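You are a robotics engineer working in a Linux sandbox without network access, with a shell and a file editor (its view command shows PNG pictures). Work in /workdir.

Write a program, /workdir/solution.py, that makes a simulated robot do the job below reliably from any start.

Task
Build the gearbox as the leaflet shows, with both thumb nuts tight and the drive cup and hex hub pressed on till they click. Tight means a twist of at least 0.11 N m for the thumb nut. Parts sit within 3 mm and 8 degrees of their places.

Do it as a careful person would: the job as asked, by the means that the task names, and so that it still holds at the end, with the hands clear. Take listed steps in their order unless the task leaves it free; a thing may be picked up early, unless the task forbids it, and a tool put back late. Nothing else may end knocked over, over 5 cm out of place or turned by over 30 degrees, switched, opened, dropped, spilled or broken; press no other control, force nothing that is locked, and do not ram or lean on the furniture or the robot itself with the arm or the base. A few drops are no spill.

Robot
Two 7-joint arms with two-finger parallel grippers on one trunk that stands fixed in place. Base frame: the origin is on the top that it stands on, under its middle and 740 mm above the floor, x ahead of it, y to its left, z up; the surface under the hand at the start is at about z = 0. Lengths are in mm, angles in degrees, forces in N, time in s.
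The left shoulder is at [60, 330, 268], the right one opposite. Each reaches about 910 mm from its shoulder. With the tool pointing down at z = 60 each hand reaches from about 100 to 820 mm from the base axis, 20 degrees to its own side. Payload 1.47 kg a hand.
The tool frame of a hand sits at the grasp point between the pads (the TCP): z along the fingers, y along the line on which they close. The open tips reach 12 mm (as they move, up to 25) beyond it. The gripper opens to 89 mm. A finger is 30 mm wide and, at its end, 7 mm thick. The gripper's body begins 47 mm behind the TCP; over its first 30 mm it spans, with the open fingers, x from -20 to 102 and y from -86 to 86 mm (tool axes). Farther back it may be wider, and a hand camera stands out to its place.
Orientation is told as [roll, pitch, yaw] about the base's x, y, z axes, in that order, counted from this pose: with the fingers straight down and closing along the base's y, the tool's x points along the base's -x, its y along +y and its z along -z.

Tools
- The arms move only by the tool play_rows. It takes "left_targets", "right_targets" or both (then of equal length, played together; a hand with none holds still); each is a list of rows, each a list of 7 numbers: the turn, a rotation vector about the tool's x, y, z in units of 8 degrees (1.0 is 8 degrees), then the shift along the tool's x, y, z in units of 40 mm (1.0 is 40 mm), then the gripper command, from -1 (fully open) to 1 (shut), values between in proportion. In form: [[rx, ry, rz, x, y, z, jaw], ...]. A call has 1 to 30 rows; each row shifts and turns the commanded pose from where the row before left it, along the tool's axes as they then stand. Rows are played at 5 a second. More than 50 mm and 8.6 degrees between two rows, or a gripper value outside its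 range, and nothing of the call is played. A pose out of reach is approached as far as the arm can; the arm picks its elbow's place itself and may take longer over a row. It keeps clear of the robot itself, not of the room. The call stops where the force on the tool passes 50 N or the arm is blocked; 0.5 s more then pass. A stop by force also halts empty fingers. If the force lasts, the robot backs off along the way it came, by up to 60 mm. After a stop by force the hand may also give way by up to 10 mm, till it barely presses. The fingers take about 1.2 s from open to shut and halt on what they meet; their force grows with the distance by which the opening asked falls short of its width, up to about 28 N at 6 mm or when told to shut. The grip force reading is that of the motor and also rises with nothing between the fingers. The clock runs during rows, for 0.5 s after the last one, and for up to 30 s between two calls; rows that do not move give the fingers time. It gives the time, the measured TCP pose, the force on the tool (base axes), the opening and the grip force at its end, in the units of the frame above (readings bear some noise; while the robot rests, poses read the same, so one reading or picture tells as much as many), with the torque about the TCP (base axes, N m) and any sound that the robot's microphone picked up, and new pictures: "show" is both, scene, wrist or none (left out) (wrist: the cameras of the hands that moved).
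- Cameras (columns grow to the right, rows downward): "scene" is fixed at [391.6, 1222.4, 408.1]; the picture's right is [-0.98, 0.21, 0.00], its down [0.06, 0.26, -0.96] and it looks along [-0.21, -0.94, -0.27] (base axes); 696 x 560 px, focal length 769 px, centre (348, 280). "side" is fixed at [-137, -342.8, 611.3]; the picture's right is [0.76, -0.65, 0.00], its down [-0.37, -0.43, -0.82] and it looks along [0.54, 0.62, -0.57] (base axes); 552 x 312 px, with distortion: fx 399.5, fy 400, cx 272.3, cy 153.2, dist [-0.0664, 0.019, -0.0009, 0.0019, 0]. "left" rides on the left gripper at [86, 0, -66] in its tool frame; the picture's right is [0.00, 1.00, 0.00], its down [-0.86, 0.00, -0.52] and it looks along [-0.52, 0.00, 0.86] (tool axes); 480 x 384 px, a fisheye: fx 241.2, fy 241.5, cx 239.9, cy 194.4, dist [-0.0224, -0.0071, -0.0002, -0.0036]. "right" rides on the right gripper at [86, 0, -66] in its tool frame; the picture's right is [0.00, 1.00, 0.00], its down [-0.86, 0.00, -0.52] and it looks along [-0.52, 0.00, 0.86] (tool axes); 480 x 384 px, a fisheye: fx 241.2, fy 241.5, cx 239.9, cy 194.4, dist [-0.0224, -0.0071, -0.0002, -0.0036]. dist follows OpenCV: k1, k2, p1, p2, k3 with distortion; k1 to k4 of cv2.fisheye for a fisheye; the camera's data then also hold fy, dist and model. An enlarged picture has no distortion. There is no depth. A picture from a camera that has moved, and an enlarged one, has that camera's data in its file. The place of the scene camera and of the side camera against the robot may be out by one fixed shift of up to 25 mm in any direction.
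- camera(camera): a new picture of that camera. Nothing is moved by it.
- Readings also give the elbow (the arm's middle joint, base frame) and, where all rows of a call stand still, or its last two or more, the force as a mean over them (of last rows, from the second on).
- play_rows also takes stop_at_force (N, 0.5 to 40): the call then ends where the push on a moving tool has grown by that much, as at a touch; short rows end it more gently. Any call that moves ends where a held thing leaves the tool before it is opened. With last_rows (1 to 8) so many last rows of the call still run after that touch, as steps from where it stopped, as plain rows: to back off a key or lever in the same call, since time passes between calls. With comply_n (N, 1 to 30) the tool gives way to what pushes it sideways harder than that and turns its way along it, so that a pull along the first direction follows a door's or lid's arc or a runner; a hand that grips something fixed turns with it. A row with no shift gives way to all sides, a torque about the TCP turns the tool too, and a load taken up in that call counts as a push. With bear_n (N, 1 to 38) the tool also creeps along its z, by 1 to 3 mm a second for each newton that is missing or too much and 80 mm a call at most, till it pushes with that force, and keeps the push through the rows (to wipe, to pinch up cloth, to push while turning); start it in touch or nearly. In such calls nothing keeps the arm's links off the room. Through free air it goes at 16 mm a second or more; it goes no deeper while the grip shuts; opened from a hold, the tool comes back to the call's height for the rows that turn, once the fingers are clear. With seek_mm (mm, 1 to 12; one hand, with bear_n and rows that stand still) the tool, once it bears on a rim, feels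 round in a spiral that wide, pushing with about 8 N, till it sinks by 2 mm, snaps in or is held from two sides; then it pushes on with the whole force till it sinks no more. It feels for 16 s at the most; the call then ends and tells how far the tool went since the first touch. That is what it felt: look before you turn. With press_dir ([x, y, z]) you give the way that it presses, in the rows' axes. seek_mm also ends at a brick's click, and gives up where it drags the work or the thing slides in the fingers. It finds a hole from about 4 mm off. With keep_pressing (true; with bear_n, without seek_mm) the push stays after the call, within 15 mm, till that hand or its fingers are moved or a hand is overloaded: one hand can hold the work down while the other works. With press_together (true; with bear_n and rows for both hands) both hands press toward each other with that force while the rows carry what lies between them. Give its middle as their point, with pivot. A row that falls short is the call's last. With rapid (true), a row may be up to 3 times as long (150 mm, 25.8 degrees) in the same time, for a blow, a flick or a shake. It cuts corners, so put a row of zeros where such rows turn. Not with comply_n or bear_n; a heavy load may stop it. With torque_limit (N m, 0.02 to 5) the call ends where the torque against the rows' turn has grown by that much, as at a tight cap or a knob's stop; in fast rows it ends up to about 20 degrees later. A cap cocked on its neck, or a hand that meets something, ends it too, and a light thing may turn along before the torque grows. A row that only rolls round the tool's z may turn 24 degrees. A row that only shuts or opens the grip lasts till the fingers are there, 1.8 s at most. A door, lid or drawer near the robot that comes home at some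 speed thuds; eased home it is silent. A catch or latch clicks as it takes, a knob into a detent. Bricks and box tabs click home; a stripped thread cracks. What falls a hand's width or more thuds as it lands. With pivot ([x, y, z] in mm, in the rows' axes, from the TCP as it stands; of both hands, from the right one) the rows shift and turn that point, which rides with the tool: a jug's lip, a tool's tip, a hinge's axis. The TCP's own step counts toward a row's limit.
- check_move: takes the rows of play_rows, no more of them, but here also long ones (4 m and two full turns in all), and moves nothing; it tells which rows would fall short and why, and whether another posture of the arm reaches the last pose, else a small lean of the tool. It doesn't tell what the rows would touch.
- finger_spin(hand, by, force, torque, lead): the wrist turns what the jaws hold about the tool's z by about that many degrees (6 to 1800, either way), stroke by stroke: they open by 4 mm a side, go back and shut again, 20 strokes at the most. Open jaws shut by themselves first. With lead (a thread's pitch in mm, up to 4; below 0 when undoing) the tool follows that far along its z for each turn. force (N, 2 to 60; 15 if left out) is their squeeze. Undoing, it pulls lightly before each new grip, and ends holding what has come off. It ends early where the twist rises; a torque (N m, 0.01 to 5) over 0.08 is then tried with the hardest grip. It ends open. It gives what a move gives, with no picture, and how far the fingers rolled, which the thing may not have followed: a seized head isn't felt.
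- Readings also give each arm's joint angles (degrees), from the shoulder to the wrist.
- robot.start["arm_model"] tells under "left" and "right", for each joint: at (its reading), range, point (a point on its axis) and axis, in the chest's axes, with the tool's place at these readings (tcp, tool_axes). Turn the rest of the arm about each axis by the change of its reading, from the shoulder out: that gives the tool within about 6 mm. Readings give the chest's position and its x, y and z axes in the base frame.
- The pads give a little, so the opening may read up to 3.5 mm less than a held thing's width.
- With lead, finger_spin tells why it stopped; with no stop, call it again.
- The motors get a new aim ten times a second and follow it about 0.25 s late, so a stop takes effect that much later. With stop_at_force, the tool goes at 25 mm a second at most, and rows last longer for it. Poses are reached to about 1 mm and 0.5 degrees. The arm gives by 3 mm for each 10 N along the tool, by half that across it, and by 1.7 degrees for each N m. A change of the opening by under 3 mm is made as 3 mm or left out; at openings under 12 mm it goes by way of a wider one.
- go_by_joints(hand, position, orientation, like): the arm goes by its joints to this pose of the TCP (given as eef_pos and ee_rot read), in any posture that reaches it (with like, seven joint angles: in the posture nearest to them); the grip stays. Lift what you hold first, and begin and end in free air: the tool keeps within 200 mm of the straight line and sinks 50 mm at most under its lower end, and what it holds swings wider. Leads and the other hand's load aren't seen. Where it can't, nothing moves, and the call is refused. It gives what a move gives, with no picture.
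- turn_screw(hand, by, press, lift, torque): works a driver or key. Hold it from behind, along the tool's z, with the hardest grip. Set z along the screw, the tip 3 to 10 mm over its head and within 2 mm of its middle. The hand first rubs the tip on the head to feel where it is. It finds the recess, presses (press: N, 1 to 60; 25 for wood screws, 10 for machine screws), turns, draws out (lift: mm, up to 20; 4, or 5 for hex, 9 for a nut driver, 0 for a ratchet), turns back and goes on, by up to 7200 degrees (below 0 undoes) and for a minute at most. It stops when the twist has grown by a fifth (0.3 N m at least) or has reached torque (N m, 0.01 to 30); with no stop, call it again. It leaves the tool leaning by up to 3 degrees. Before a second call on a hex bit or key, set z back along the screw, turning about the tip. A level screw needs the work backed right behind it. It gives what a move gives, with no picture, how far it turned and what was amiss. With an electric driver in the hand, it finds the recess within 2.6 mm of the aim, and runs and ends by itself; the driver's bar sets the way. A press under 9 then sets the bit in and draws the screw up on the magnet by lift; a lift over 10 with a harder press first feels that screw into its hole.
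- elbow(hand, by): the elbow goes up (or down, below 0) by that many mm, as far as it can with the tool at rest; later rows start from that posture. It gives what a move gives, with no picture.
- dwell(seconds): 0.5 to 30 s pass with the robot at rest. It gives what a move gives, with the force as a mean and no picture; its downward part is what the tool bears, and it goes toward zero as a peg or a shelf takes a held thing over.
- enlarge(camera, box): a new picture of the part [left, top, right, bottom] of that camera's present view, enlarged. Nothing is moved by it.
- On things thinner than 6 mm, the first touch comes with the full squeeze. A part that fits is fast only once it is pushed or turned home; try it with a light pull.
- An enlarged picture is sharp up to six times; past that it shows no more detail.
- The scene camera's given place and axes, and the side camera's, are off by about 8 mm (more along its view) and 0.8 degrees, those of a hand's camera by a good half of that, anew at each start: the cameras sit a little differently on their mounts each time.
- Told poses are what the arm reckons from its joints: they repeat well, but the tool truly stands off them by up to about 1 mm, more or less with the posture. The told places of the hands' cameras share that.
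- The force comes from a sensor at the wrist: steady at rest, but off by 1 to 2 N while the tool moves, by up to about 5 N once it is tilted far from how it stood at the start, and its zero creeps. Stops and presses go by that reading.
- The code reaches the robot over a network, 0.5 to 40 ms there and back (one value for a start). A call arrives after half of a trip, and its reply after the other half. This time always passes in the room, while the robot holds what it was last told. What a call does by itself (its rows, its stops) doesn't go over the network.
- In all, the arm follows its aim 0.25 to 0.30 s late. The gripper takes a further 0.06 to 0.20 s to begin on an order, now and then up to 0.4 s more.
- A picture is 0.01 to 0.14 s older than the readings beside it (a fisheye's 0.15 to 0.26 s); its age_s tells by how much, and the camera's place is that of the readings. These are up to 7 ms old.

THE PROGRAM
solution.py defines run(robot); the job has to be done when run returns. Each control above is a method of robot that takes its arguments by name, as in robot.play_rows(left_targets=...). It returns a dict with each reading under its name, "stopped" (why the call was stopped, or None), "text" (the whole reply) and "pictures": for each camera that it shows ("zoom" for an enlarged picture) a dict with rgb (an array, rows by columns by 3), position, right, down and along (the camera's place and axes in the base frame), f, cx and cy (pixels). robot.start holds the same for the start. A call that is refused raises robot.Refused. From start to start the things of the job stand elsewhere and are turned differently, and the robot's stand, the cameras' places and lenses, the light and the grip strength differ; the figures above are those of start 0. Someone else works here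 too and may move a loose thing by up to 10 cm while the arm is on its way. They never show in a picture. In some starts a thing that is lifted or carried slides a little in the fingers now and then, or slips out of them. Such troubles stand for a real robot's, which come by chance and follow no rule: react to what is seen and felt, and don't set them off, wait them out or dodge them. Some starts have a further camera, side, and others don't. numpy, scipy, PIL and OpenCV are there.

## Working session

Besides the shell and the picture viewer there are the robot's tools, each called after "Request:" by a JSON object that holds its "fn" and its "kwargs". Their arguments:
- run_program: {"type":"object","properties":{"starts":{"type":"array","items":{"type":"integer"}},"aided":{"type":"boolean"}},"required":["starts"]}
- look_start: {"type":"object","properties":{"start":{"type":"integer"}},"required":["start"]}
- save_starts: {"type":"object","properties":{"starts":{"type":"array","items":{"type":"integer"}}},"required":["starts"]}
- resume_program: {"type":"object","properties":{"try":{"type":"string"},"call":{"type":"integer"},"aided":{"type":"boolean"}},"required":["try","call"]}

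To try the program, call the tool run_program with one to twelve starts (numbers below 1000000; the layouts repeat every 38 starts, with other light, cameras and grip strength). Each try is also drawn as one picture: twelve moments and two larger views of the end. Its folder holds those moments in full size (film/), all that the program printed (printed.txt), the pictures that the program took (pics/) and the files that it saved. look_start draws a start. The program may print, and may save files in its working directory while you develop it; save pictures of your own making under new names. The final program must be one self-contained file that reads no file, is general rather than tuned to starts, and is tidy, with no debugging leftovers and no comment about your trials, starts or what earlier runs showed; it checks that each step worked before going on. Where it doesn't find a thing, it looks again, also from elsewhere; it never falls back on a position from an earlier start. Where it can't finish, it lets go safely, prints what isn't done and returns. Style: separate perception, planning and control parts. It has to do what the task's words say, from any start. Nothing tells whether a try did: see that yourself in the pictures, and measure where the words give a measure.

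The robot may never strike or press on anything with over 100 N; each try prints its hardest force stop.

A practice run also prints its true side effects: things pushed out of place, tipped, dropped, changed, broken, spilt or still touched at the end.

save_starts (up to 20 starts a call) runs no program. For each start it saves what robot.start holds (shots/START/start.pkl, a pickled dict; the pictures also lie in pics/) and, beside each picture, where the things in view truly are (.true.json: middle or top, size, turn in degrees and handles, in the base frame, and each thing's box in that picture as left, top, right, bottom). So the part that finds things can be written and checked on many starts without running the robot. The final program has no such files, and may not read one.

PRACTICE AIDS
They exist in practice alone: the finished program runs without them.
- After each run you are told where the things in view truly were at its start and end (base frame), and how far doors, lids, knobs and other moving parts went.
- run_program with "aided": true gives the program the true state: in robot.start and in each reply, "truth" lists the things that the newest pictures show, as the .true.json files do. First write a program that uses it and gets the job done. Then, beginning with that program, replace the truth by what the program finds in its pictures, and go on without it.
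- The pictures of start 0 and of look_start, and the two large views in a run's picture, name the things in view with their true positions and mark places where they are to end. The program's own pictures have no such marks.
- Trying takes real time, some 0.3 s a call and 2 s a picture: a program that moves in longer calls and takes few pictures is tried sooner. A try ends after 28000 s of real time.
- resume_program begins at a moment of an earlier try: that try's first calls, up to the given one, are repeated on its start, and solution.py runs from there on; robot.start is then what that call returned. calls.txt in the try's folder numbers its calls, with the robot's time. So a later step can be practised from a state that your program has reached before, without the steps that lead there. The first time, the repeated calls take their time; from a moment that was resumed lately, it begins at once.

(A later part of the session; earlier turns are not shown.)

Request:
{"fn": "run_program", "kwargs": {"starts": [315,319,323,327,328,329,332,333,334,338,340,341]}}

```text
start 315: the program ran to its end; ended at 832 s after 481 calls; force stops 0; side effects: none; picture: runs/052_start315/film.png
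truly, at the start (base frame, mm): gearbox base middle [328.0, -246.0, 27.0], turned -175.0 degrees; skate bearing middle [234.0, -41.0, 17.0], turned -114.0 degrees; skate bearing middle [217.0, -79.0, 17.0], turned -114.0 degrees; skate bearing middle [200.0, -117.0, 17.0], turned -114.0 degrees; skate bearing middle [272.0, -57.0, 17.0], turned -114.0 degrees; skate bearing middle [255.0, -96.0, 17.0], turned -114.0 degrees; skate bearing middle [239.0, -134.0, 17.0], turned -114.0 degrees; input gear middle [334.0, -129.0, 28.0], turned 149.0 degrees; cluster gear middle [312.0, -370.0, 21.0], turned 0.0 degrees; output gear middle [398.0, -386.0, 28.0], turned -137.0 degrees; gearbox cover middle [500.0, -41.0, 16.0], turned -50.0 degrees; thumb nut middle [368.0, -518.0, 7.0], turned 58.0 degrees; thumb nut middle [207.0, -285.0, 7.0], turned -20.0 degrees; drive cup middle [402.0, -178.0, 8.0], turned -160.0 degrees; hex hub middle [130.0, -537.0, 8.0], turned -170.0 degrees; gear rack middle [245.0, -455.0, 6.0], turned -90.0 degrees
truly, at the end (base frame, mm): gearbox base middle [329.0, -253.0, 27.0], turned -176.0 degrees; skate bearing middle [301.0, -255.0, 41.0], turned -94.0 degrees; skate bearing middle [332.0, -253.0, 41.0], turned -146.0 degrees; skate bearing middle [301.0, -255.0, 9.0], turned -146.0 degrees; skate bearing middle [363.0, -251.0, 41.0], turned 116.0 degrees; skate bearing middle [332.0, -253.0, 9.0], turned -75.0 degrees; skate bearing middle [363.0, -251.0, 9.0], turned -72.0 degrees; input gear middle [363.0, -251.0, 33.0], turned 83.0 degrees; cluster gear middle [332.0, -253.0, 26.0], turned 58.0 degrees; output gear middle [301.0, -255.0, 33.0], turned -49.0 degrees; gearbox cover middle [329.0, -253.0, 26.0], turned -176.0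 degrees; thumb nut middle [266.0, -257.0, 49.0], turned 150.0 degrees; thumb nut middle [392.0, -249.0, 49.0], turned -13.0 degrees; drive cup middle [363.0, -251.0, 58.0], turned 100.0 degrees; hex hub middle [301.0, -255.0, 57.0], turned -60.0 degrees; long spring middle [350.0, 495.0, 23.0], turned -90.0 degrees
The gearbox is built.

start 319: the program ran to its end; ended at 805 s after 481 calls; force stops 0; side effects: none; picture: runs/052_start319/film.png
truly, at the start (base frame, mm): gearbox base middle [360.0, -82.0, 27.0], turned -174.0 degrees; skate bearing middle [190.0, 159.0, 17.0], turned -59.0 degrees; skate bearing middle [212.0, 123.0, 17.0], turned -59.0 degrees; skate bearing middle [234.0, 87.0, 17.0], turned -59.0 degrees; skate bearing middle [226.0, 180.0, 17.0], turned -59.0 degrees; skate bearing middle [248.0, 145.0, 17.0], turned -59.0 degrees; skate bearing middle [270.0, 109.0, 17.0], turned -59.0 degrees; input gear middle [389.0, -233.0, 28.0], turned 64.0 degrees; cluster gear middle [152.0, -122.0, 21.0], turned -87.0 degrees; output gear middle [329.0, -339.0, 28.0], turned -135.0 degrees; gearbox cover middle [460.0, 232.0, 16.0], turned -9.0 degrees; thumb nut middle [387.0, -287.0, 7.0], turned 92.0 degrees; thumb nut middle [463.0, -184.0, 7.0], turned 7.0 degrees; drive cup middle [203.0, -39.0, 8.0], turned 36.0 degrees; hex hub middle [231.0, -91.0, 8.0], turned -72.0 degrees; bearing rack middle [230.0, 134.0, 9.0], turned -59.0 degrees
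truly, at the end (base frame, mm): gearbox base middle [363.0, -87.0, 27.0], turned -174.0 degrees; skate bearing middle [366.0, -87.0, 41.0], turned -73.0 degrees; skate bearing middle [398.0, -84.0, 41.0], turned -27.0 degrees; skate bearing middle [366.0, -87.0, 9.0], turned -27.0 degrees; skate bearing middle [335.0, -90.0, 41.0], turned -76.0 degrees; skate bearing middle [335.0, -90.0, 9.0], turned -31.0 degrees; skate bearing middle [398.0, -84.0, 9.0], turned -29.0 degrees; input gear middle [398.0, -83.0, 33.0], turned 124.0 degrees; cluster gear middle [367.0, -87.0, 26.0], turned -176.0 degrees; output gear middle [335.0, -90.0, 33.0], turned -165.0 degrees; gearbox cover middle [363.0, -87.0, 26.0], turned -174.0 degrees; thumb nut middle [300.0, -93.0, 49.0], turned 128.0 degrees; thumb nut middle [426.0, -81.0, 49.0], turned -46.0 degrees; drive cup middle [398.0, -83.0, 58.0], turned 105.0 degrees; hex hub middle [335.0, -90.0, 57.0], turned -30.0 degrees; shock body middle [300.0, 570.0, 75.0], turned -90.0 degrees
The gearbox is built.

start 323: the program ran to its end; ended at 836 s after 512 calls; force stops 0; side effects: none; picture: runs/052_start323/film.png
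truly, at the start (base frame, mm): gearbox base middle [385.0, -103.0, 27.0], turned 76.0 degrees; skate bearing middle [197.0, 93.0, 17.0], turned -83.0 degrees; skate bearing middle [201.0, 52.0, 17.0], turned -83.0 degrees; skate bearing middle [206.0, 10.0, 17.0], turned -83.0 degrees; skate bearing middle [238.0, 98.0, 17.0], turned -83.0 degrees; skate bearing middle [243.0, 56.0, 17.0], turned -83.0 degrees; skate bearing middle [248.0, 15.0, 17.0], turned -83.0 degrees; input gear middle [109.0, -248.0, 28.0], turned 138.0 degrees; cluster gear middle [317.0, -222.0, 21.0], turned -173.0 degrees; output gear middle [252.0, -60.0, 28.0], turned -140.0 degrees; gearbox cover middle [357.0, 233.0, 16.0], turned -168.0 degrees; thumb nut middle [432.0, -212.0, 7.0], turned 133.0 degrees; thumb nut middle [465.0, -316.0, 7.0], turned -18.0 degrees; drive cup middle [374.0, -242.0, 8.0], turned -33.0 degrees; hex hub middle [311.0, 43.0, 8.0], turned -138.0 degrees; leaflet middle [595.0, -185.0, 133.0], turned -88.0 degrees
truly, at the end (base frame, mm): gearbox base middle [384.0, -101.0, 27.0], turned 73.0 degrees; skate bearing middle [393.0, -74.0, 41.0], turned -137.0 degrees; skate bearing middle [374.0, -134.0, 41.0], turned -100.0 degrees; skate bearing middle [383.0, -104.0, 9.0], turned -84.0 degrees; skate bearing middle [383.0, -104.0, 41.0], turned 19.0 degrees; skate bearing middle [392.0, -74.0, 9.0], turned -174.0 degrees; skate bearing middle [374.0, -134.0, 9.0], turned -132.0 degrees; input gear middle [374.0, -134.0, 33.0], turned -179.0 degrees; cluster gear middle [383.0, -104.0, 26.0], turned 170.0 degrees; output gear middle [393.0, -74.0, 33.0], turned 157.0 degrees; gearbox cover middle [384.0, -101.0, 26.0], turned 73.0 degrees; thumb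 nut middle [365.0, -161.0, 49.0], turned 62.0 degrees; thumb nut middle [403.0, -41.0, 49.0], turned -56.0 degrees; drive cup middle [374.0, -134.0, 58.0], turned 106.0 degrees; hex hub middle [393.0, -74.0, 57.0], turned 74.0 degrees; shock body middle [300.0, 570.0, 75.0], turned -90.0 degrees
fit the OUT thumb nut: the fingers shut to 0.0 mm on the thumb nut
fit the OUT thumb nut: the thumb nut is not where it was
fit the hex hub: the hex hub is not where it was
The gearbox is built.

start 327: the program ran to its end; ended at 830 s after 464 calls; force stops 0; side effects: none; picture: runs/052_start327/film.png
truly, at the start (base frame, mm): gearbox base middle [417.0, 337.0, 27.0], turned -94.0 degrees; skate bearing middle [189.0, 333.0, 17.0], turned -64.0 degrees; skate bearing middle [207.0, 295.0, 17.0], turned -64.0 degrees; skate bearing middle [226.0, 257.0, 17.0], turned -64.0 degrees; skate bearing middle [227.0, 351.0, 17.0], turned -64.0 degrees; skate bearing middle [245.0, 313.0, 17.0], turned -64.0 degrees; skate bearing middle [263.0, 276.0, 17.0], turned -64.0 degrees; input gear middle [267.0, 205.0, 28.0], turned 2.0 degrees; cluster gear middle [203.0, 80.0, 21.0], turned 87.0 degrees; output gear middle [459.0, 182.0, 28.0], turned -150.0 degrees; gearbox cover middle [223.0, 441.0, 16.0], turned 174.0 degrees; thumb nut middle [407.0, -46.0, 7.0], turned -7.0 degrees; thumb nut middle [328.0, 44.0, 7.0], turned -136.0 degrees; drive cup middle [476.0, -4.0, 8.0], turned 32.0 degrees; hex hub middle [314.0, 131.0, 8.0], turned 125.0 degrees; rod end middle [360.0, 580.0, 27.0], turned -90.0 degrees
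truly, at the end (base frame, mm): gearbox base middle [419.0, 54.0, 27.0], turned -121.0 degrees; skate bearing middle [405.0, 30.0, 41.0], turned 8.0 degrees; skate bearing middle [437.0, 84.0, 41.0], turned 59.0 degrees; skate bearing middle [421.0, 57.0, 9.0], turned -65.0 degrees; skate bearing middle [421.0, 57.0, 41.0], turned -3.0 degrees; skate bearing middle [405.0, 30.0, 9.0], turned 55.0 degrees; skate bearing middle [436.0, 84.0, 9.0], turned -107.0 degrees; input gear middle [437.0, 84.0, 33.0], turned -28.0 degrees; cluster gear middle [421.0, 57.0, 26.0], turned 55.0 degrees; output gear middle [405.0, 30.0, 33.0], turned 134.0 degrees; gearbox cover middle [419.0, 54.0, 26.0], turned -121.0 degrees; thumb nut middle [387.0, 0.0, 49.0], turned -62.0 degrees; thumb nut middle [451.0, 109.0, 49.0], turned -143.0 degrees; drive cup middle [437.0, 84.0, 58.0], turned -85.0 degrees; hex hub middle [405.0, 30.0, 57.0], turned 150.0 degrees; shock body middle [300.0, 770.0, 75.0], turned -90.0 degrees
The gearbox is built.

start 328: the program ran to its end; ended at 874 s after 521 calls; force stops 0; side effects: none; picture: runs/052_start328/film.png
truly, at the start (base frame, mm): gearbox base middle [368.0, 247.0, 27.0], turned 157.0 degrees; skate bearing middle [165.0, 561.0, 17.0], turned -90.0 degrees; skate bearing middle [165.0, 519.0, 17.0], turned -90.0 degrees; skate bearing middle [165.0, 477.0, 17.0], turned -90.0 degrees; skate bearing middle [207.0, 561.0, 17.0], turned -90.0 degrees; skate bearing middle [207.0, 519.0, 17.0], turned -90.0 degrees; skate bearing middle [207.0, 477.0, 17.0], turned -90.0 degrees; input gear middle [127.0, 136.0, 28.0], turned 141.0 degrees; cluster gear middle [250.0, 329.0, 21.0], turned 77.0 degrees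; output gear middle [145.0, 36.0, 28.0], turned 65.0 degrees; gearbox cover middle [398.0, 543.0, 16.0], turned -98.0 degrees; thumb nut middle [354.0, 333.0, 7.0], turned 82.0 degrees; thumb nut middle [342.0, 152.0, 7.0], turned 19.0 degrees; drive cup middle [391.0, 64.0, 8.0], turned -173.0 degrees; hex hub middle [321.0, 401.0, 8.0], turned 46.0 degrees; short spring middle [265.0, 780.0, 9.0], turned -90.0 degrees
truly, at the end (base frame, mm): gearbox base middle [371.0, 244.0, 27.0], turned 156.0 degrees; skate bearing middle [345.0, 255.0, 41.0], turned 75.0 degrees; skate bearing middle [402.0, 230.0, 41.0], turned -134.0 degrees; skate bearing middle [374.0, 243.0, 9.0], turned -91.0 degrees; skate bearing middle [374.0, 243.0, 41.0], turned -116.0 degrees; skate bearing middle [345.0, 256.0, 9.0], turned 43.0 degrees; skate bearing middle [402.0, 230.0, 9.0], turned -178.0 degrees; input gear middle [402.0, 230.0, 33.0], turned 148.0 degrees; cluster gear middle [374.0, 243.0, 26.0], turned 47.0 degrees; output gear middle [345.0, 255.0, 33.0], turned -10.0 degrees; gearbox cover middle [370.0, 244.0, 26.0], turned 156.0 degrees; thumb nut middle [428.0, 218.0, 49.0], turned -30.0 degrees; thumb nut middle [313.0, 270.0, 49.0], turned 8.0 degrees; drive cup middle [402.0, 230.0, 58.0], turned -109.0 degrees; hex hub middle [345.0, 255.0, 57.0], turned -15.0 degrees; filament spool middle [584.0, -332.0, 96.0], turned 50.0 degrees
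fit the input gear: the input gear left the fingers
the input gear did not go in
fit the IN bearing in the cover: the IN bearing in the cover does not stand in its place
The gearbox is built.

start 329: the program ran to its end; ended at 894 s after 520 calls; force stops 0; side effects: none; picture: runs/052_start329/film.png
truly, at the start (base frame, mm): gearbox base middle [188.0, 37.0, 27.0], turned -91.0 degrees; skate bearing middle [207.0, 273.0, 17.0], turned -83.0 degrees; skate bearing middle [213.0, 231.0, 17.0], turned -83.0 degrees; skate bearing middle [218.0, 189.0, 17.0], turned -83.0 degrees; skate bearing middle [249.0, 278.0, 17.0], turned -83.0 degrees; skate bearing middle [254.0, 236.0, 17.0], turned -83.0 degrees; skate bearing middle [260.0, 195.0, 17.0], turned -83.0 degrees; input gear middle [437.0, -182.0, 28.0], turned 38.0 degrees; cluster gear middle [381.0, -123.0, 21.0], turned 163.0 degrees; output gear middle [496.0, -214.0, 28.0], turned -84.0 degrees; gearbox cover middle [400.0, 257.0, 16.0], turned -106.0 degrees; thumb nut middle [445.0, 51.0, 7.0], turned -9.0 degrees; thumb nut middle [448.0, -111.0, 7.0], turned 78.0 degrees; drive cup middle [402.0, 34.0, 8.0], turned 5.0 degrees; hex hub middle [338.0, -2.0, 8.0], turned 173.0 degrees; leaflet middle [601.0, 55.0, 133.0], turned -96.0 degrees
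truly, at the end (base frame, mm): gearbox base middle [184.0, 37.0, 27.0], turned -94.0 degrees; skate bearing middle [184.0, 40.0, 41.0], turned -82.0 degrees; skate bearing middle [182.0, 9.0, 9.0], turned -13.0 degrees; skate bearing middle [186.0, 71.0, 9.0], turned -148.0 degrees; skate bearing middle [182.0, 9.0, 41.0], turned -82.0 degrees; skate bearing middle [186.0, 71.0, 41.0], turned -113.0 degrees; skate bearing middle [184.0, 40.0, 9.0], turned -96.0 degrees; input gear middle [186.0, 71.0, 33.0], turned -24.0 degrees; cluster gear middle [184.0, 40.0, 26.0], turned -154.0 degrees; output gear middle [183.0, 9.0, 33.0], turned -101.0 degrees; gearbox cover middle [184.0, 37.0, 26.0], turned -94.0 degrees; thumb nut middle [188.0, 100.0, 49.0], turned 10.0 degrees; thumb nut middle [180.0, -26.0, 49.0], turned -8.0 degrees; drive cup middle [186.0, 71.0, 58.0], turned 12.0 degrees; hex hub middle [182.0, 9.0, 57.0], turned -105.0 degrees; shock body middle [300.0, 670.0, 75.0], turned -90.0 degrees
fit the middle bearing in the cover: the middle bearing in the cover does not stand in its place
The gearbox is built.

start 332: the program ran to its end; ended at 812 s after 480 calls; force stops 0; side effects: none; picture: runs/052_start332/film.png
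truly, at the start (base frame, mm): gearbox base middle [381.0, 146.0, 27.0], turned -31.0 degrees; skate bearing middle [244.0, 394.0, 17.0], turned -107.0 degrees; skate bearing middle [232.0, 354.0, 17.0], turned -107.0 degrees; skate bearing middle [220.0, 314.0, 17.0], turned -107.0 degrees; skate bearing middle [284.0, 382.0, 17.0], turned -107.0 degrees; skate bearing middle [272.0, 342.0, 17.0], turned -107.0 degrees; skate bearing middle [260.0, 302.0, 17.0], turned -107.0 degrees; input gear middle [184.0, 86.0, 28.0], turned -72.0 degrees; cluster gear middle [427.0, 31.0, 21.0], turned 23.0 degrees; output gear middle [396.0, -53.0, 28.0], turned -75.0 degrees; gearbox cover middle [416.0, 289.0, 16.0], turned 165.0 degrees; thumb nut middle [451.0, -62.0, 7.0], turned 9.0 degrees; thumb nut middle [179.0, 153.0, 7.0], turned 122.0 degrees; drive cup middle [334.0, 8.0, 8.0], turned 53.0 degrees; hex hub middle [365.0, -170.0, 8.0], turned -23.0 degrees; leaflet middle [623.0, 90.0, 133.0], turned -92.0 degrees
truly, at the end (base frame, mm): gearbox base middle [386.0, 148.0, 27.0], turned -31.0 degrees; skate bearing middle [410.0, 134.0, 41.0], turned -151.0 degrees; skate bearing middle [383.0, 150.0, 41.0], turned -151.0 degrees; skate bearing middle [410.0, 134.0, 9.0], turned 135.0 degrees; skate bearing middle [357.0, 166.0, 41.0], turned -91.0 degrees; skate bearing middle [383.0, 150.0, 9.0], turned -62.0 degrees; skate bearing middle [356.0, 166.0, 9.0], turned -44.0 degrees; input gear middle [357.0, 166.0, 33.0], turned -42.0 degrees; cluster gear middle [384.0, 150.0, 26.0], turned 68.0 degrees; output gear middle [410.0, 134.0, 33.0], turned 0.0 degrees; gearbox cover middle [386.0, 149.0, 26.0], turned -31.0 degrees; thumb nut middle [440.0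, 116.0, 49.0], turned -44.0 degrees; thumb nut middle [331.0, 181.0, 49.0], turned 27.0 degrees; drive cup middle [357.0, 166.0, 58.0], turned -70.0 degrees; hex hub middle [410.0, 134.0, 57.0], turned 135.0 degrees; shock body middle [300.0, 770.0, 75.0], turned -90.0 degrees
fit the hex hub: a move of the right arm was refused: it found no way there; nothing moved
The gearbox is built.

start 333: the program ran to its end; ended at 912 s after 538 calls; force stops 0; side effects: none; picture: runs/052_start333/film.png
truly, at the start (base frame, mm): gearbox base middle [237.0, 365.0, 27.0], turned -133.0 degrees; skate bearing middle [148.0, 569.0, 17.0], turned -83.0 degrees; skate bearing middle [153.0, 527.0, 17.0], turned -83.0 degrees; skate bearing middle [158.0, 485.0, 17.0], turned -83.0 degrees; skate bearing middle [190.0, 574.0, 17.0], turned -83.0 degrees; skate bearing middle [195.0, 532.0, 17.0], turned -83.0 degrees; skate bearing middle [200.0, 490.0, 17.0], turned -83.0 degrees; input gear middle [313.0, -39.0, 28.0], turned -177.0 degrees; cluster gear middle [363.0, 412.0, 21.0], turned 56.0 degrees; output gear middle [225.0, 67.0, 28.0], turned 39.0 degrees; gearbox cover middle [318.0, 537.0, 16.0], turned 159.0 degrees; thumb nut middle [426.0, 446.0, 7.0], turned -23.0 degrees; thumb nut middle [372.0, 91.0, 7.0], turned -81.0 degrees; drive cup middle [484.0, 356.0, 8.0], turned -142.0 degrees; hex hub middle [411.0, 247.0, 8.0], turned 159.0 degrees; short spring middle [265.0, 780.0, 9.0], turned -90.0 degrees
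truly, at the end (base frame, mm): gearbox base middle [418.0, 0.0, 27.0], turned 178.0 degrees; skate bearing middle [390.0, 1.0, 41.0], turned -88.0 degrees; skate bearing middle [452.0, -2.0, 41.0], turned -99.0 degrees; skate bearing middle [421.0, -1.0, 9.0], turned -124.0 degrees; skate bearing middle [421.0, -1.0, 41.0], turned -99.0 degrees; skate bearing middle [390.0, 1.0, 9.0], turned 104.0 degrees; skate bearing middle [453.0, -2.0, 9.0], turned -28.0 degrees; input gear middle [453.0, -2.0, 33.0], turned 167.0 degrees; cluster gear middle [421.0, -1.0, 26.0], turned 71.0 degrees; output gear middle [390.0, 1.0, 33.0], turned 82.0 degrees; gearbox cover middle [418.0, -1.0, 26.0], turned 178.0 degrees; thumb nut middle [355.0, 2.0, 49.0], turned -125.0 degrees; thumb nut middle [481.0, -3.0, 49.0], turned -106.0 degrees; drive cup middle [453.0, -2.0, 58.0], turned 84.0 degrees; hex hub middle [390.0, 0.0, 57.0], turned -119.0 degrees; filament spool middle [584.0, -332.0, 96.0], turned 50.0 degrees
The gearbox is built.

start 334: the program ran to its end; ended at 821 s after 480 calls; force stops 0; side effects: none; picture: runs/052_start334/film.png
truly, at the start (base frame, mm): gearbox base middle [434.0, 123.0, 27.0], turned 157.0 degrees; skate bearing middle [132.0, 212.0, 17.0], turned -61.0 degrees; skate bearing middle [153.0, 176.0, 17.0], turned -61.0 degrees; skate bearing middle [173.0, 139.0, 17.0], turned -61.0 degrees; skate bearing middle [169.0, 233.0, 17.0], turned -61.0 degrees; skate bearing middle [190.0, 196.0, 17.0], turned -61.0 degrees; skate bearing middle [210.0, 160.0, 17.0], turned -61.0 degrees; input gear middle [333.0, -212.0, 28.0], turned -62.0 degrees; cluster gear middle [398.0, -103.0, 21.0], turned -143.0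 degrees; output gear middle [305.0, -336.0, 28.0], turned -83.0 degrees; gearbox cover middle [290.0, 311.0, 16.0], turned -3.0 degrees; thumb nut middle [281.0, -274.0, 7.0], turned -95.0 degrees; thumb nut middle [317.0, -50.0, 7.0], turned 65.0 degrees; drive cup middle [308.0, 93.0, 8.0], turned 122.0 degrees; hex hub middle [476.0, -228.0, 8.0], turned -132.0 degrees; gear rack middle [245.0, -155.0, 6.0], turned -90.0 degrees
truly, at the end (base frame, mm): gearbox base middle [434.0, 123.0, 27.0], turned 154.0 degrees; skate bearing middle [409.0, 136.0, 41.0], turned -146.0 degrees; skate bearing middle [465.0, 108.0, 41.0], turned -90.0 degrees; skate bearing middle [409.0, 136.0, 9.0], turned -79.0 degrees; skate bearing middle [437.0, 122.0, 41.0], turned 57.0 degrees; skate bearing middle [437.0, 122.0, 9.0], turned 41.0 degrees; skate bearing middle [465.0, 108.0, 9.0], turned -152.0 degrees; input gear middle [465.0, 108.0, 33.0], turned 108.0 degrees; cluster gear middle [437.0, 122.0, 26.0], turned -40.0 degrees; output gear middle [409.0, 135.0, 33.0], turned -58.0 degrees; gearbox cover middle [434.0, 123.0, 26.0], turned 154.0 degrees; thumb nut middle [378.0, 151.0, 49.0], turned -44.0 degrees; thumb nut middle [491.0, 96.0, 49.0], turned 98.0 degrees; drive cup middle [465.0, 108.0, 58.0], turned 178.0 degrees; hex hub middle [409.0, 135.0, 57.0], turned -154.0 degrees; shock body middle [300.0, 670.0, 75.0], turned -90.0 degrees
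fit the hex hub: a move of the right arm was refused: it found no way there; nothing moved
The gearbox is built.

start 338: the program ran to its end; ended at 797 s after 477 calls; force stops 0; side effects: none; picture: runs/052_start338/film.png
truly, at the start (base frame, mm): gearbox base middle [429.0, -236.0, 27.0], turned -22.0 degrees; skate bearing middle [246.0, -111.0, 17.0], turned -83.0 degrees; skate bearing middle [251.0, -152.0, 17.0], turned -83.0 degrees; skate bearing middle [256.0, -194.0, 17.0], turned -83.0 degrees; skate bearing middle [288.0, -106.0, 17.0], turned -83.0 degrees; skate bearing middle [293.0, -147.0, 17.0], turned -83.0 degrees; skate bearing middle [298.0, -189.0, 17.0], turned -83.0 degrees; input gear middle [382.0, -545.0, 28.0], turned -58.0 degrees; cluster gear middle [321.0, -330.0, 21.0], turned -96.0 degrees; output gear middle [390.0, -372.0, 28.0], turned -125.0 degrees; gearbox cover middle [421.0, -88.0, 16.0], turned -86.0 degrees; thumb nut middle [321.0, -269.0, 7.0], turned 33.0 degrees; thumb nut middle [226.0, -252.0, 7.0], turned 67.0 degrees; drive cup middle [210.0, -583.0, 8.0], turned -79.0 degrees; hex hub middle [377.0, -474.0, 8.0], turned -83.0 degrees; rod end middle [360.0, 180.0, 27.0], turned -90.0 degrees
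truly, at the end (base frame, mm): gearbox base middle [435.0, -234.0, 27.0], turned -23.0 degrees; skate bearing middle [461.0, -245.0, 41.0], turned -117.0 degrees; skate bearing middle [432.0, -233.0, 41.0], turned -51.0 degrees; skate bearing middle [461.0, -245.0, 9.0], turned 169.0 degrees; skate bearing middle [404.0, -221.0, 41.0], turned -124.0 degrees; skate bearing middle [432.0, -234.0, 9.0], turned 35.0 degrees; skate bearing middle [403.0, -221.0, 9.0], turned -84.0 degrees; input gear middle [403.0, -221.0, 33.0], turned 17.0 degrees; cluster gear middle [432.0, -234.0, 26.0], turned -67.0 degrees; output gear middle [461.0, -245.0, 33.0], turned -144.0 degrees; gearbox cover middle [435.0, -234.0, 26.0], turned -23.0 degrees; thumb nut middle [377.0, -210.0, 49.0], turned -39.0 degrees; thumb nut middle [492.0, -259.0, 49.0], turned 92.0 degrees; drive cup middle [403.0, -221.0, 58.0], turned -103.0 degrees; hex hub middle [461.0, -245.0, 57.0], turned -15.0 degrees; long spring middle [350.0, 495.0, 23.0], turned -90.0 degrees
fit the output gear: the output gear left the fingers
The gearbox is built.

start 340: the program ran to its end; ended at 783 s after 475 calls; force stops 0; side effects: none; picture: runs/052_start340/film.png
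truly, at the start (base frame, mm): gearbox base middle [214.0, -54.0, 27.0], turned -156.0 degrees; skate bearing middle [197.0, 140.0, 17.0], turned -74.0 degrees; skate bearing middle [209.0, 99.0, 17.0], turned -74.0 degrees; skate bearing middle [221.0, 59.0, 17.0], turned -74.0 degrees; skate bearing middle [237.0, 152.0, 17.0], turned -74.0 degrees; skate bearing middle [249.0, 111.0, 17.0], turned -74.0 degrees; skate bearing middle [261.0, 71.0, 17.0], turned -74.0 degrees; input gear middle [308.0, -277.0, 28.0], turned 35.0 degrees; cluster gear middle [84.0, -206.0, 21.0], turned -20.0 degrees; output gear middle [268.0, -451.0, 28.0], turned 109.0 degrees; gearbox cover middle [392.0, -152.0, 16.0], turned 47.0 degrees; thumb nut middle [389.0, -438.0, 7.0], turned 25.0 degrees; thumb nut middle [341.0, -333.0, 7.0], turned -172.0 degrees; drive cup middle [298.0, -371.0, 8.0], turned 37.0 degrees; hex hub middle [326.0, 36.0, 8.0], turned 17.0 degrees; leaflet middle [579.0, -162.0, 133.0], turned -90.0 degrees
truly, at the end (base frame, mm): gearbox base middle [218.0, -56.0, 27.0], turned -158.0 degrees; skate bearing middle [221.0, -55.0, 41.0], turned -61.0 degrees; skate bearing middle [192.0, -67.0, 9.0], turned -62.0 degrees; skate bearing middle [250.0, -43.0, 9.0], turned -44.0 degrees; skate bearing middle [192.0, -66.0, 41.0], turned -38.0 degrees; skate bearing middle [250.0, -43.0, 41.0], turned -8.0 degrees; skate bearing middle [221.0, -55.0, 9.0], turned -123.0 degrees; input gear middle [250.0, -43.0, 33.0], turned 109.0 degrees; cluster gear middle [221.0, -55.0, 26.0], turned -66.0 degrees; output gear middle [192.0, -67.0, 33.0], turned 4.0 degrees; gearbox cover middle [218.0, -56.0, 26.0], turned -158.0 degrees; thumb nut middle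 [160.0, -80.0, 49.0], turned 91.0 degrees; thumb nut middle [277.0, -32.0, 49.0], turned 99.0 degrees; drive cup middle [250.0, -43.0, 58.0], turned -75.0 degrees; hex hub middle [192.0, -67.0, 57.0], turned -149.0 degrees; shock body middle [250.0, 520.0, 75.0], turned -90.0 degrees
The gearbox is built.

start 341: the program ran to its end; ended at 914 s after 532 calls; force stops 0; side effects: none; picture: runs/052_start341/film.png
truly, at the start (base frame, mm): gearbox base middle [160.0, -49.0, 27.0], turned -172.0 degrees; skate bearing middle [172.0, 242.0, 17.0], turned -98.0 degrees; skate bearing middle [166.0, 201.0, 17.0], turned -98.0 degrees; skate bearing middle [160.0, 159.0, 17.0], turned -98.0 degrees; skate bearing middle [213.0, 236.0, 17.0], turned -98.0 degrees; skate bearing middle [207.0, 195.0, 17.0], turned -98.0 degrees; skate bearing middle [202.0, 153.0, 17.0], turned -98.0 degrees; input gear middle [160.0, 63.0, 28.0], turned 11.0 degrees; cluster gear middle [383.0, -243.0, 21.0], turned 12.0 degrees; output gear middle [292.0, -210.0, 28.0], turned -103.0 degrees; gearbox cover middle [338.0, 190.0, 16.0], turned -8.0 degrees; thumb nut middle [94.0, 168.0, 7.0], turned -47.0 degrees; thumb nut middle [309.0, 72.0, 7.0], turned -91.0 degrees; drive cup middle [266.0, 0.0, 8.0], turned -9.0 degrees; hex hub middle [408.0, 12.0, 8.0], turned -145.0 degrees; leaflet middle [554.0, -81.0, 133.0], turned -89.0 degrees
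truly, at the end (base frame, mm): gearbox base middle [341.0, -56.0, 27.0], turned 88.0 degrees; skate bearing middle [341.0, -27.0, 41.0], turned -7.0 degrees; skate bearing middle [339.0, -90.0, 41.0], turned -2.0 degrees; skate bearing middle [340.0, -59.0, 9.0], turned -56.0 degrees; skate bearing middle [340.0, -59.0, 41.0], turned -27.0 degrees; skate bearing middle [341.0, -28.0, 9.0], turned -177.0 degrees; skate bearing middle [339.0, -90.0, 9.0], turned 18.0 degrees; input gear middle [339.0, -90.0, 33.0], turned -50.0 degrees; cluster gear middle [340.0, -59.0, 26.0], turned 72.0 degrees; output gear middle [341.0, -28.0, 33.0], turned -148.0 degrees; gearbox cover middle [340.0, -56.0, 26.0], turned 88.0 degrees; thumb nut middle [342.0, 7.0, 49.0], turned 33.0 degrees; thumb nut middle [339.0, -119.0, 49.0], turned 146.0 degrees; drive cup middle [339.0, -91.0, 58.0], turned 76.0 degrees; hex hub middle [341.0, -28.0, 57.0], turned -150.0 degrees; shock body middle [250.0, 620.0, 75.0], turned -90.0 degrees
The gearbox is built.
```

View /workdir/runs/052_start341/film.png

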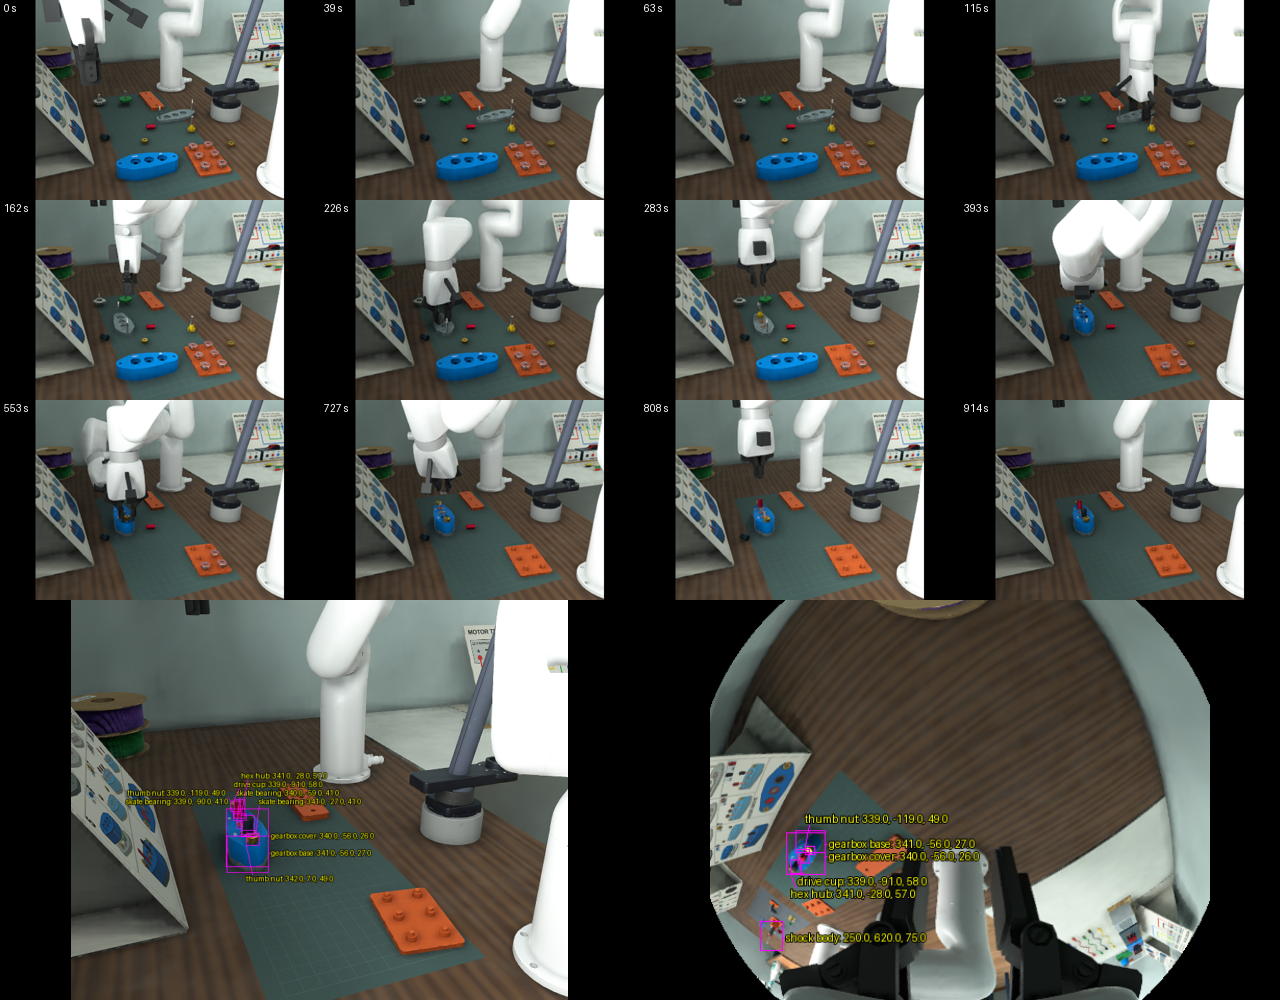

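```bash
cd /workdir; ls runs/052_start341 runs/052_start341/film; for d in runs/052_*; do echo "== $d"; cat $d/printed.txt; done
```

```text
runs/052_start341:
calls.txt
film
film.png
pics
printed.txt
solution.py

runs/052_start341/film:
00_0s.png
01_39s.png
02_63s.png
03_115s.png
04_162s.png
05_226s.png
06_283s.png
07_393s.png
08_553s.png
09_727s.png
10_808s.png
11_914s.png
== runs/052_start315
The gearbox is built.
== runs/052_start319
The gearbox is built.
== runs/052_start323
fit the OUT thumb nut: the fingers shut to 0.0 mm on the thumb nut
fit the OUT thumb nut: the thumb nut is not where it was
fit the hex hub: the hex hub is not where it was
The gearbox is built.
== runs/052_start327
The gearbox is built.
== runs/052_start328
fit the input gear: the input gear left the fingers
the input gear did not go in
fit the IN bearing in the cover: the IN bearing in the cover does not stand in its place
The gearbox is built.
== runs/052_start329
fit the middle bearing in the cover: the middle bearing in the cover does not stand in its place
The gearbox is built.
== runs/052_start332
fit the hex hub: a move of the right arm was refused: it found no way there; nothing moved
The gearbox is built.
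== runs/052_start333
The gearbox is built.
== runs/052_start334
fit the hex hub: a move of the right arm was refused: it found no way there; nothing moved
The gearbox is built.
== runs/052_start338
fit the output gear: the output gear left the fingers
The gearbox is built.
== runs/052_start340
The gearbox is built.
== runs/052_start341
The gearbox is built.
```

```bash
cd /workdir && head -5 runs/052_start341/calls.txt | cut -c1-300; echo; cat src/60_job.py | wc -l; grep -n "def \|^class " src/60_job.py
```

```text
1 0.1 s camera
2 0.1 s camera
3 2.4 s play_rows
4 6.3 s go_by_joints
5 7.6 s go_by_joints

490
9:class Job:
12:    def __init__(self, robot):
26:    def run(self):
32:    def attempt(self, name, step):
49:    def go(self, hand, posture, alone=True):
58:    def park(self, hand):
61:    def free_hands(self):
71:    def withdraw(self):
78:    def survey(self):
104:    def calibrate(self, hand):
119:    def find(self, kind):
125:    def look_round(self, kinds, most):
142:    def verify(self, things):
149:    def come_close(self, thing):
159:    def take(self, kind, choose):
187:    def examine(self, hand, thing):
192:    def free(self, thing):
202:    def shove(self, thing):
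218:    def close_on(self, stop, width, what):
228:    def check_load(self, arm):
235:    def let_go(self, arm, opening):
240:    def set_down(self, arm, goals=NO_POSES):
250:    def place_base(self):
260:    def move_base(self):
270:    def install(self, seat):
298:    def line_up(self, arm, seat):
300:        def plan():
322:    def lower(self, arm, seat, stop, asides):
324:        def tool_at(height, aside=(0, 0)):
342:    def come_over(self, seat, foot, opening):
358:    def settle(self, seat):
370:    def inspect(self, seat, hand=None):
392:    def tighten(self, seat):
424:    def run_down(self, stop, arc):
435:    def nip_up(self, stop, arc):
450:    def grip_anew(self, stop, arc):
464:    def press(self, seat):
482:def carried(stop, before, now):
489:def run(robot):
```

```bash
cd /workdir && cat src/00_head.py; cat tools/dev_tail.py | head -80; cmp solution.py runs/052_start341/solution.py && echo same
```

```text
"""Assembles the gearbox of the leaflet with a two-armed robot.

The file begins with geometry and the shapes of the kit and the robot. Then come perception,
planning and control, and last the job itself. Lengths are in mm, angles in degrees, forces in N.
"""
import itertools
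import re
from dataclasses import dataclass, field, replace
from functools import cache, cached_property, partial, reduce

import cv2
import numpy as np
from scipy import ndimage
from scipy.optimize import least_squares
from scipy.spatial.distance import cdist
from scipy.spatial.transform import Rotation

HANDS = ("left", "right")
UP = np.array([0.0, 0.0, 1.0])


class Failed(Exception):
    """A step did not work; the message tells what was seen or felt."""


class Balked(Failed):
    """Something went wrong at this pose of a hand; if joints are given, the robot refused to take them."""

    def __init__(self, message, hand, tool, joints=None):
        super().__init__(message)
        self.hand, self.tool, self.joints = hand, tool, joints


class Lost(Failed):
    """A part is not where it was: it was moved, or it left the fingers."""

    def __init__(self, message, near):
        super().__init__(message)
        self.near = near


# ======================================================================================
# Geometry: poses are 4 x 4 matrices
# ======================================================================================

def pose(position=(0, 0, 0), rotation=None):
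    matrix = np.eye(4)
    matrix[:3, 3] = position
    if rotation is not None:
        matrix[:3, :3] = rotation
    return matrix


def shift(x=0.0, y=0.0, z=0.0):
    return pose((x, y, z))


def turn(axes, angles):
    return pose(rotation=Rotation.from_euler(axes, angles, degrees=True).as_matrix())


def nudge(six):
    """The pose given by a shift and a rotation vector."""
    return pose(six[:3], Rotation.from_rotvec(six[3:], degrees=True).as_matrix())


def six_of(matrix):
    return np.r_[matrix[:3, 3], Rotation.from_matrix(matrix[:3, :3]).as_rotvec(degrees=True)]


def inverse(matrix):
    rotation = matrix[:3, :3].T
    return pose(-rotation @ matrix[:3, 3], rotation)


def apply(matrix, points):
    return np.asarray(points, float) @ matrix[:3, :3].T + matrix[:3, 3]


def unit(vectors):
    vectors = np.asarray(vectors, float)
    return vectors / np.maximum(np.linalg.norm(vectors, axis=-1, keepdims=True), 1e-12)


def distance(a, b):
    return float(np.linalg.norm(np.subtract(a, b)))


def wrap(angle, period=360.0):
    return (angle + period / 2) % period - period / 2


def heading(vector):
    return float(np.degrees(np.arctan2(vector[1], vector[0])))


def angle_between(a, b):
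    return float(np.degrees(np.arccos(np.clip(unit(a) @ unit(b), -1, 1))))


def tilt_of(matrix):
    return angle_between(matrix[:3, 2], UP)


def turn_onto(a, b):
    """The smallest rotation matrix that takes direction a to direction b."""
    axis = np.cross(a, b)
    if np.linalg.norm(axis) < 1e-9:
        axis = np.cross(a, (0.6, 0.8, 0.0))
    return Rotation.from_rotvec(unit(axis) * angle_between(a, b), degrees=True).as_matrix()


TOOL_DOWN = pose(rotation=np.diag([-1.0, 1.0, -1.0]))


def leaning(yaw, tilt=0.0):
    """The tool turned to this yaw and leaning; with a positive tilt its camera goes lower."""
    return turn("yz", (-tilt, yaw)) @ TOOL_DOWN


def tool_pose(position, orientation):
    """The tool's pose from a position and the roll, pitch and yaw that the robot tells."""
    return pose(position) @ turn("xyz", orientation) @ TOOL_DOWN


def orientation_of(tool):
    return Rotation.from_matrix((tool @ TOOL_DOWN)[:3, :3]).as_euler("xyz", degrees=True)




# ---------------- development harness (not part of the final program) ----------------
import os, pickle, time, traceback
np.set_printoptions(suppress=True, precision=1, linewidth=200)
DEV = {"n": 0, "t0": time.time(), "k": 0}
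def log(*a):
    DEV["f"].write(f"[{DEV['n']:4d} {time.time()-DEV['t0']:5.0f}s] " + " ".join(map(str, a)) + "\n"); DEV["f"].flush()
def ps(P):
    return f"{P[:3,3]} t{tilt_of(P):.1f} h{heading(P[:3,2 if tilt_of(P)>10 else 0]):.1f}"
class Spy:
    def __init__(s, robot): s.r = robot; s.Refused = robot.Refused; s.start = robot.start; s.truth = None
    def __getattr__(s, name):
        f = getattr(s.r, name)
        def g(**k):
            DEV["n"] += 1
            t = time.time()
            try: r = f(**k)
            except s.Refused as e:
                log("REFUSED", name, {a: b for a, b in k.items() if "targets" not in a}, e); raise
            if r.get("truth"): DEV["truth"] = r["truth"]
            if name == "check_move":
                log("check_move", r["text"][:200]); return r
            if name in ("camera", "enlarge"):
                p = next(iter(r["pictures"].values())); DEV["pic"] = p
                return r
            h = k.get("hand") or ("left" if "left_targets" in k else "right" if "right_targets" in k else DEV.get("h", "left")); DEV["h"] = h
            rows = k.get(h + "_targets", [])
            opt = {a: (round(b, 2) if isinstance(b, float) else b) for a, b in k.items() if "targets" not in a and a not in ("hand", "like", "position", "orientation", "seconds")}
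            extra = re.findall(r"heard:[^\n]*|[^\n]*(?:short|reach)[^\n]*", r["text"])
            if name != "dwell" or DEV.get("turning"):
                log("   ", name[:5], h[0], len(rows) or "", opt or "", np.array(r[h + "_eef_pos"]), np.array(r[h + "_ee_rot"]), "w", r[h + "_grip_width"], "F", np.array(r[h + "_force"]), "Tz", r[h + "_ft_torque"][2], f"{time.time()-t:.0f}s", (r["stopped"] or "")[:90].replace("the force on the tool changed by as much as was asked", "FORCE"), extra or "", *(["|", np.array(r[other_hand(h) + "_eef_pos"]), r[other_hand(h) + "_grip_width"], "J", np.round(r[h + "_joint angles"]).astype(int)] if DEV.get("turning") else []))
            return r
        return g
def save(tag, view, items, blockers=()):
    os.makedirs("ov", exist_ok=True)
    DEV["k"] += 1
    im = np.clip(view.rgb * 1.2, 0, 255).astype(np.uint8)
    for shape, P in items:
        try:
            _, px, _ = drawn_edges(view, shape, inverse(view.pose) @ P, blockers, 2)
            for p in px: cv2.circle(im, tuple(int(round(x * 16)) for x in p), 10, (255, 0, 255), -1, cv2.LINE_AA, 4)
        except Exception as e: pass
    name = f"ov/{DEV['n']:04d}_{tag.replace(' ', '_')}"
    cv2.imwrite(name + ".jpg", im[..., ::-1], [1, 88])
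def keep(tag, **more):
    os.makedirs("pk", exist_ok=True)
    p = dict(DEV["pic"]); p["rgb"] = cv2.imencode(".png", np.asarray(p["rgb"], np.uint8))[1]
    J = DEV["job"]; B = J.bench
    pickle.dump(dict(pic=p, corr=J.eyes.corrections, things=[(t.kind.name, t.pose) for t in B.things], built={s.name: z for s, z in B.built.items()}, leaflets=B.leaflets, span=B.span,
                     arms={h: dict(tool=a.tool, joints=a.joints, width=a.width, load=a.load and (a.load.kind.name, a.load.hold.tool, a.load.hold.width)) for h, a in J.arms.items()}, truth=DEV.get("truth"), **more),
                open(f"pk/{DEV['n']:04d}_{tag.replace(' ', '_')}.pkl", "wb"))
def wrap_(cls, name, after=None, before=None):
    f = getattr(cls, name)
    def g(self, *a, **k):
        if before: before(self, *a, **k)
        t = time.process_time()
        r = f(self, *a, **k)
        DEV["cpu"] = time.process_time() - t
        if after: after(self, r, *a, **k)
        return r
    setattr(cls, name, g)
def a_close(s, v, hand, point, radius): DEV["view"] = v
def a_wide(s, v, hand): save("wide_" + hand, v, []); keep("wide", hand=hand)
def a_identify(s, thing, hand, kinds, point, askew):
    fit = thing; kind = thing.kind; P = thing.pose
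    log("identify", kind.name, hand[0], point[:2], f"{fit.score:.2f}", ps(P) if thing.score > SURE else "-", f"cpu {DEV['cpu']:.0f}")
    save(f"id_{kind.name}_{fit.score:.2f}", DEV["view"], [(s.bench.model(kind).shape, P)]); keep("id", hand=hand, kind=kind.name, point=point)
def b_measure(s, hand, thing): DEV["was"] = thing.pose.copy()
def a_measure(s, r, hand, thing):
    v, fit = r
    log("measure", thing.kind.name, hand[0], f"{fit.score:.2f}", ps(fit.pose), "moved", fit.pose[:3, 3] - DEV["was"][:3, 3])
    save(f"me_{thing.kind.name}_{fit.score:.2f}", v, [(s.bench.model(thing.kind).shape, fit.pose)], s.blockers(v, s.bench.heart(thing), 60, thing)); keep("me", hand=hand, kind=thing.kind.name, was=DEV["was"])
def a_load(s, P, hand):
    DEV["fit"] = best_of(DEV["fits"])
    arm = s.arms[hand]; G = arm.tool @ inverse(arm.load.hold.tool); m = arm.load.model
    log("load", arm.load.kind.name, f"{DEV['fit'].score:.2f}", *([None] if P is None else ["raw/used", *[apply(inverse(arm.tool), apply(Q, m.shape.middle)) - apply(inverse(arm.tool), apply(G, m.shape.middle)) for Q in (DEV["fit"].pose, P)], round(angle_between(P[:3, 2], G[:3, 2]), 1)]))
    save(f"lo_{arm.load.kind.name}_{DEV['fit'].score:.2f}", DEV["view"], [(m.shape, DEV["fit"].pose)], hand_shapes(arm.tool, arm.load.hold.width)); keep("lo", hand=hand)
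def a_seated(s, z, hand, seat):
    fit = best_of(DEV["fits"]); f = inverse(s.bench.base.pose) @ fit.pose
same
```

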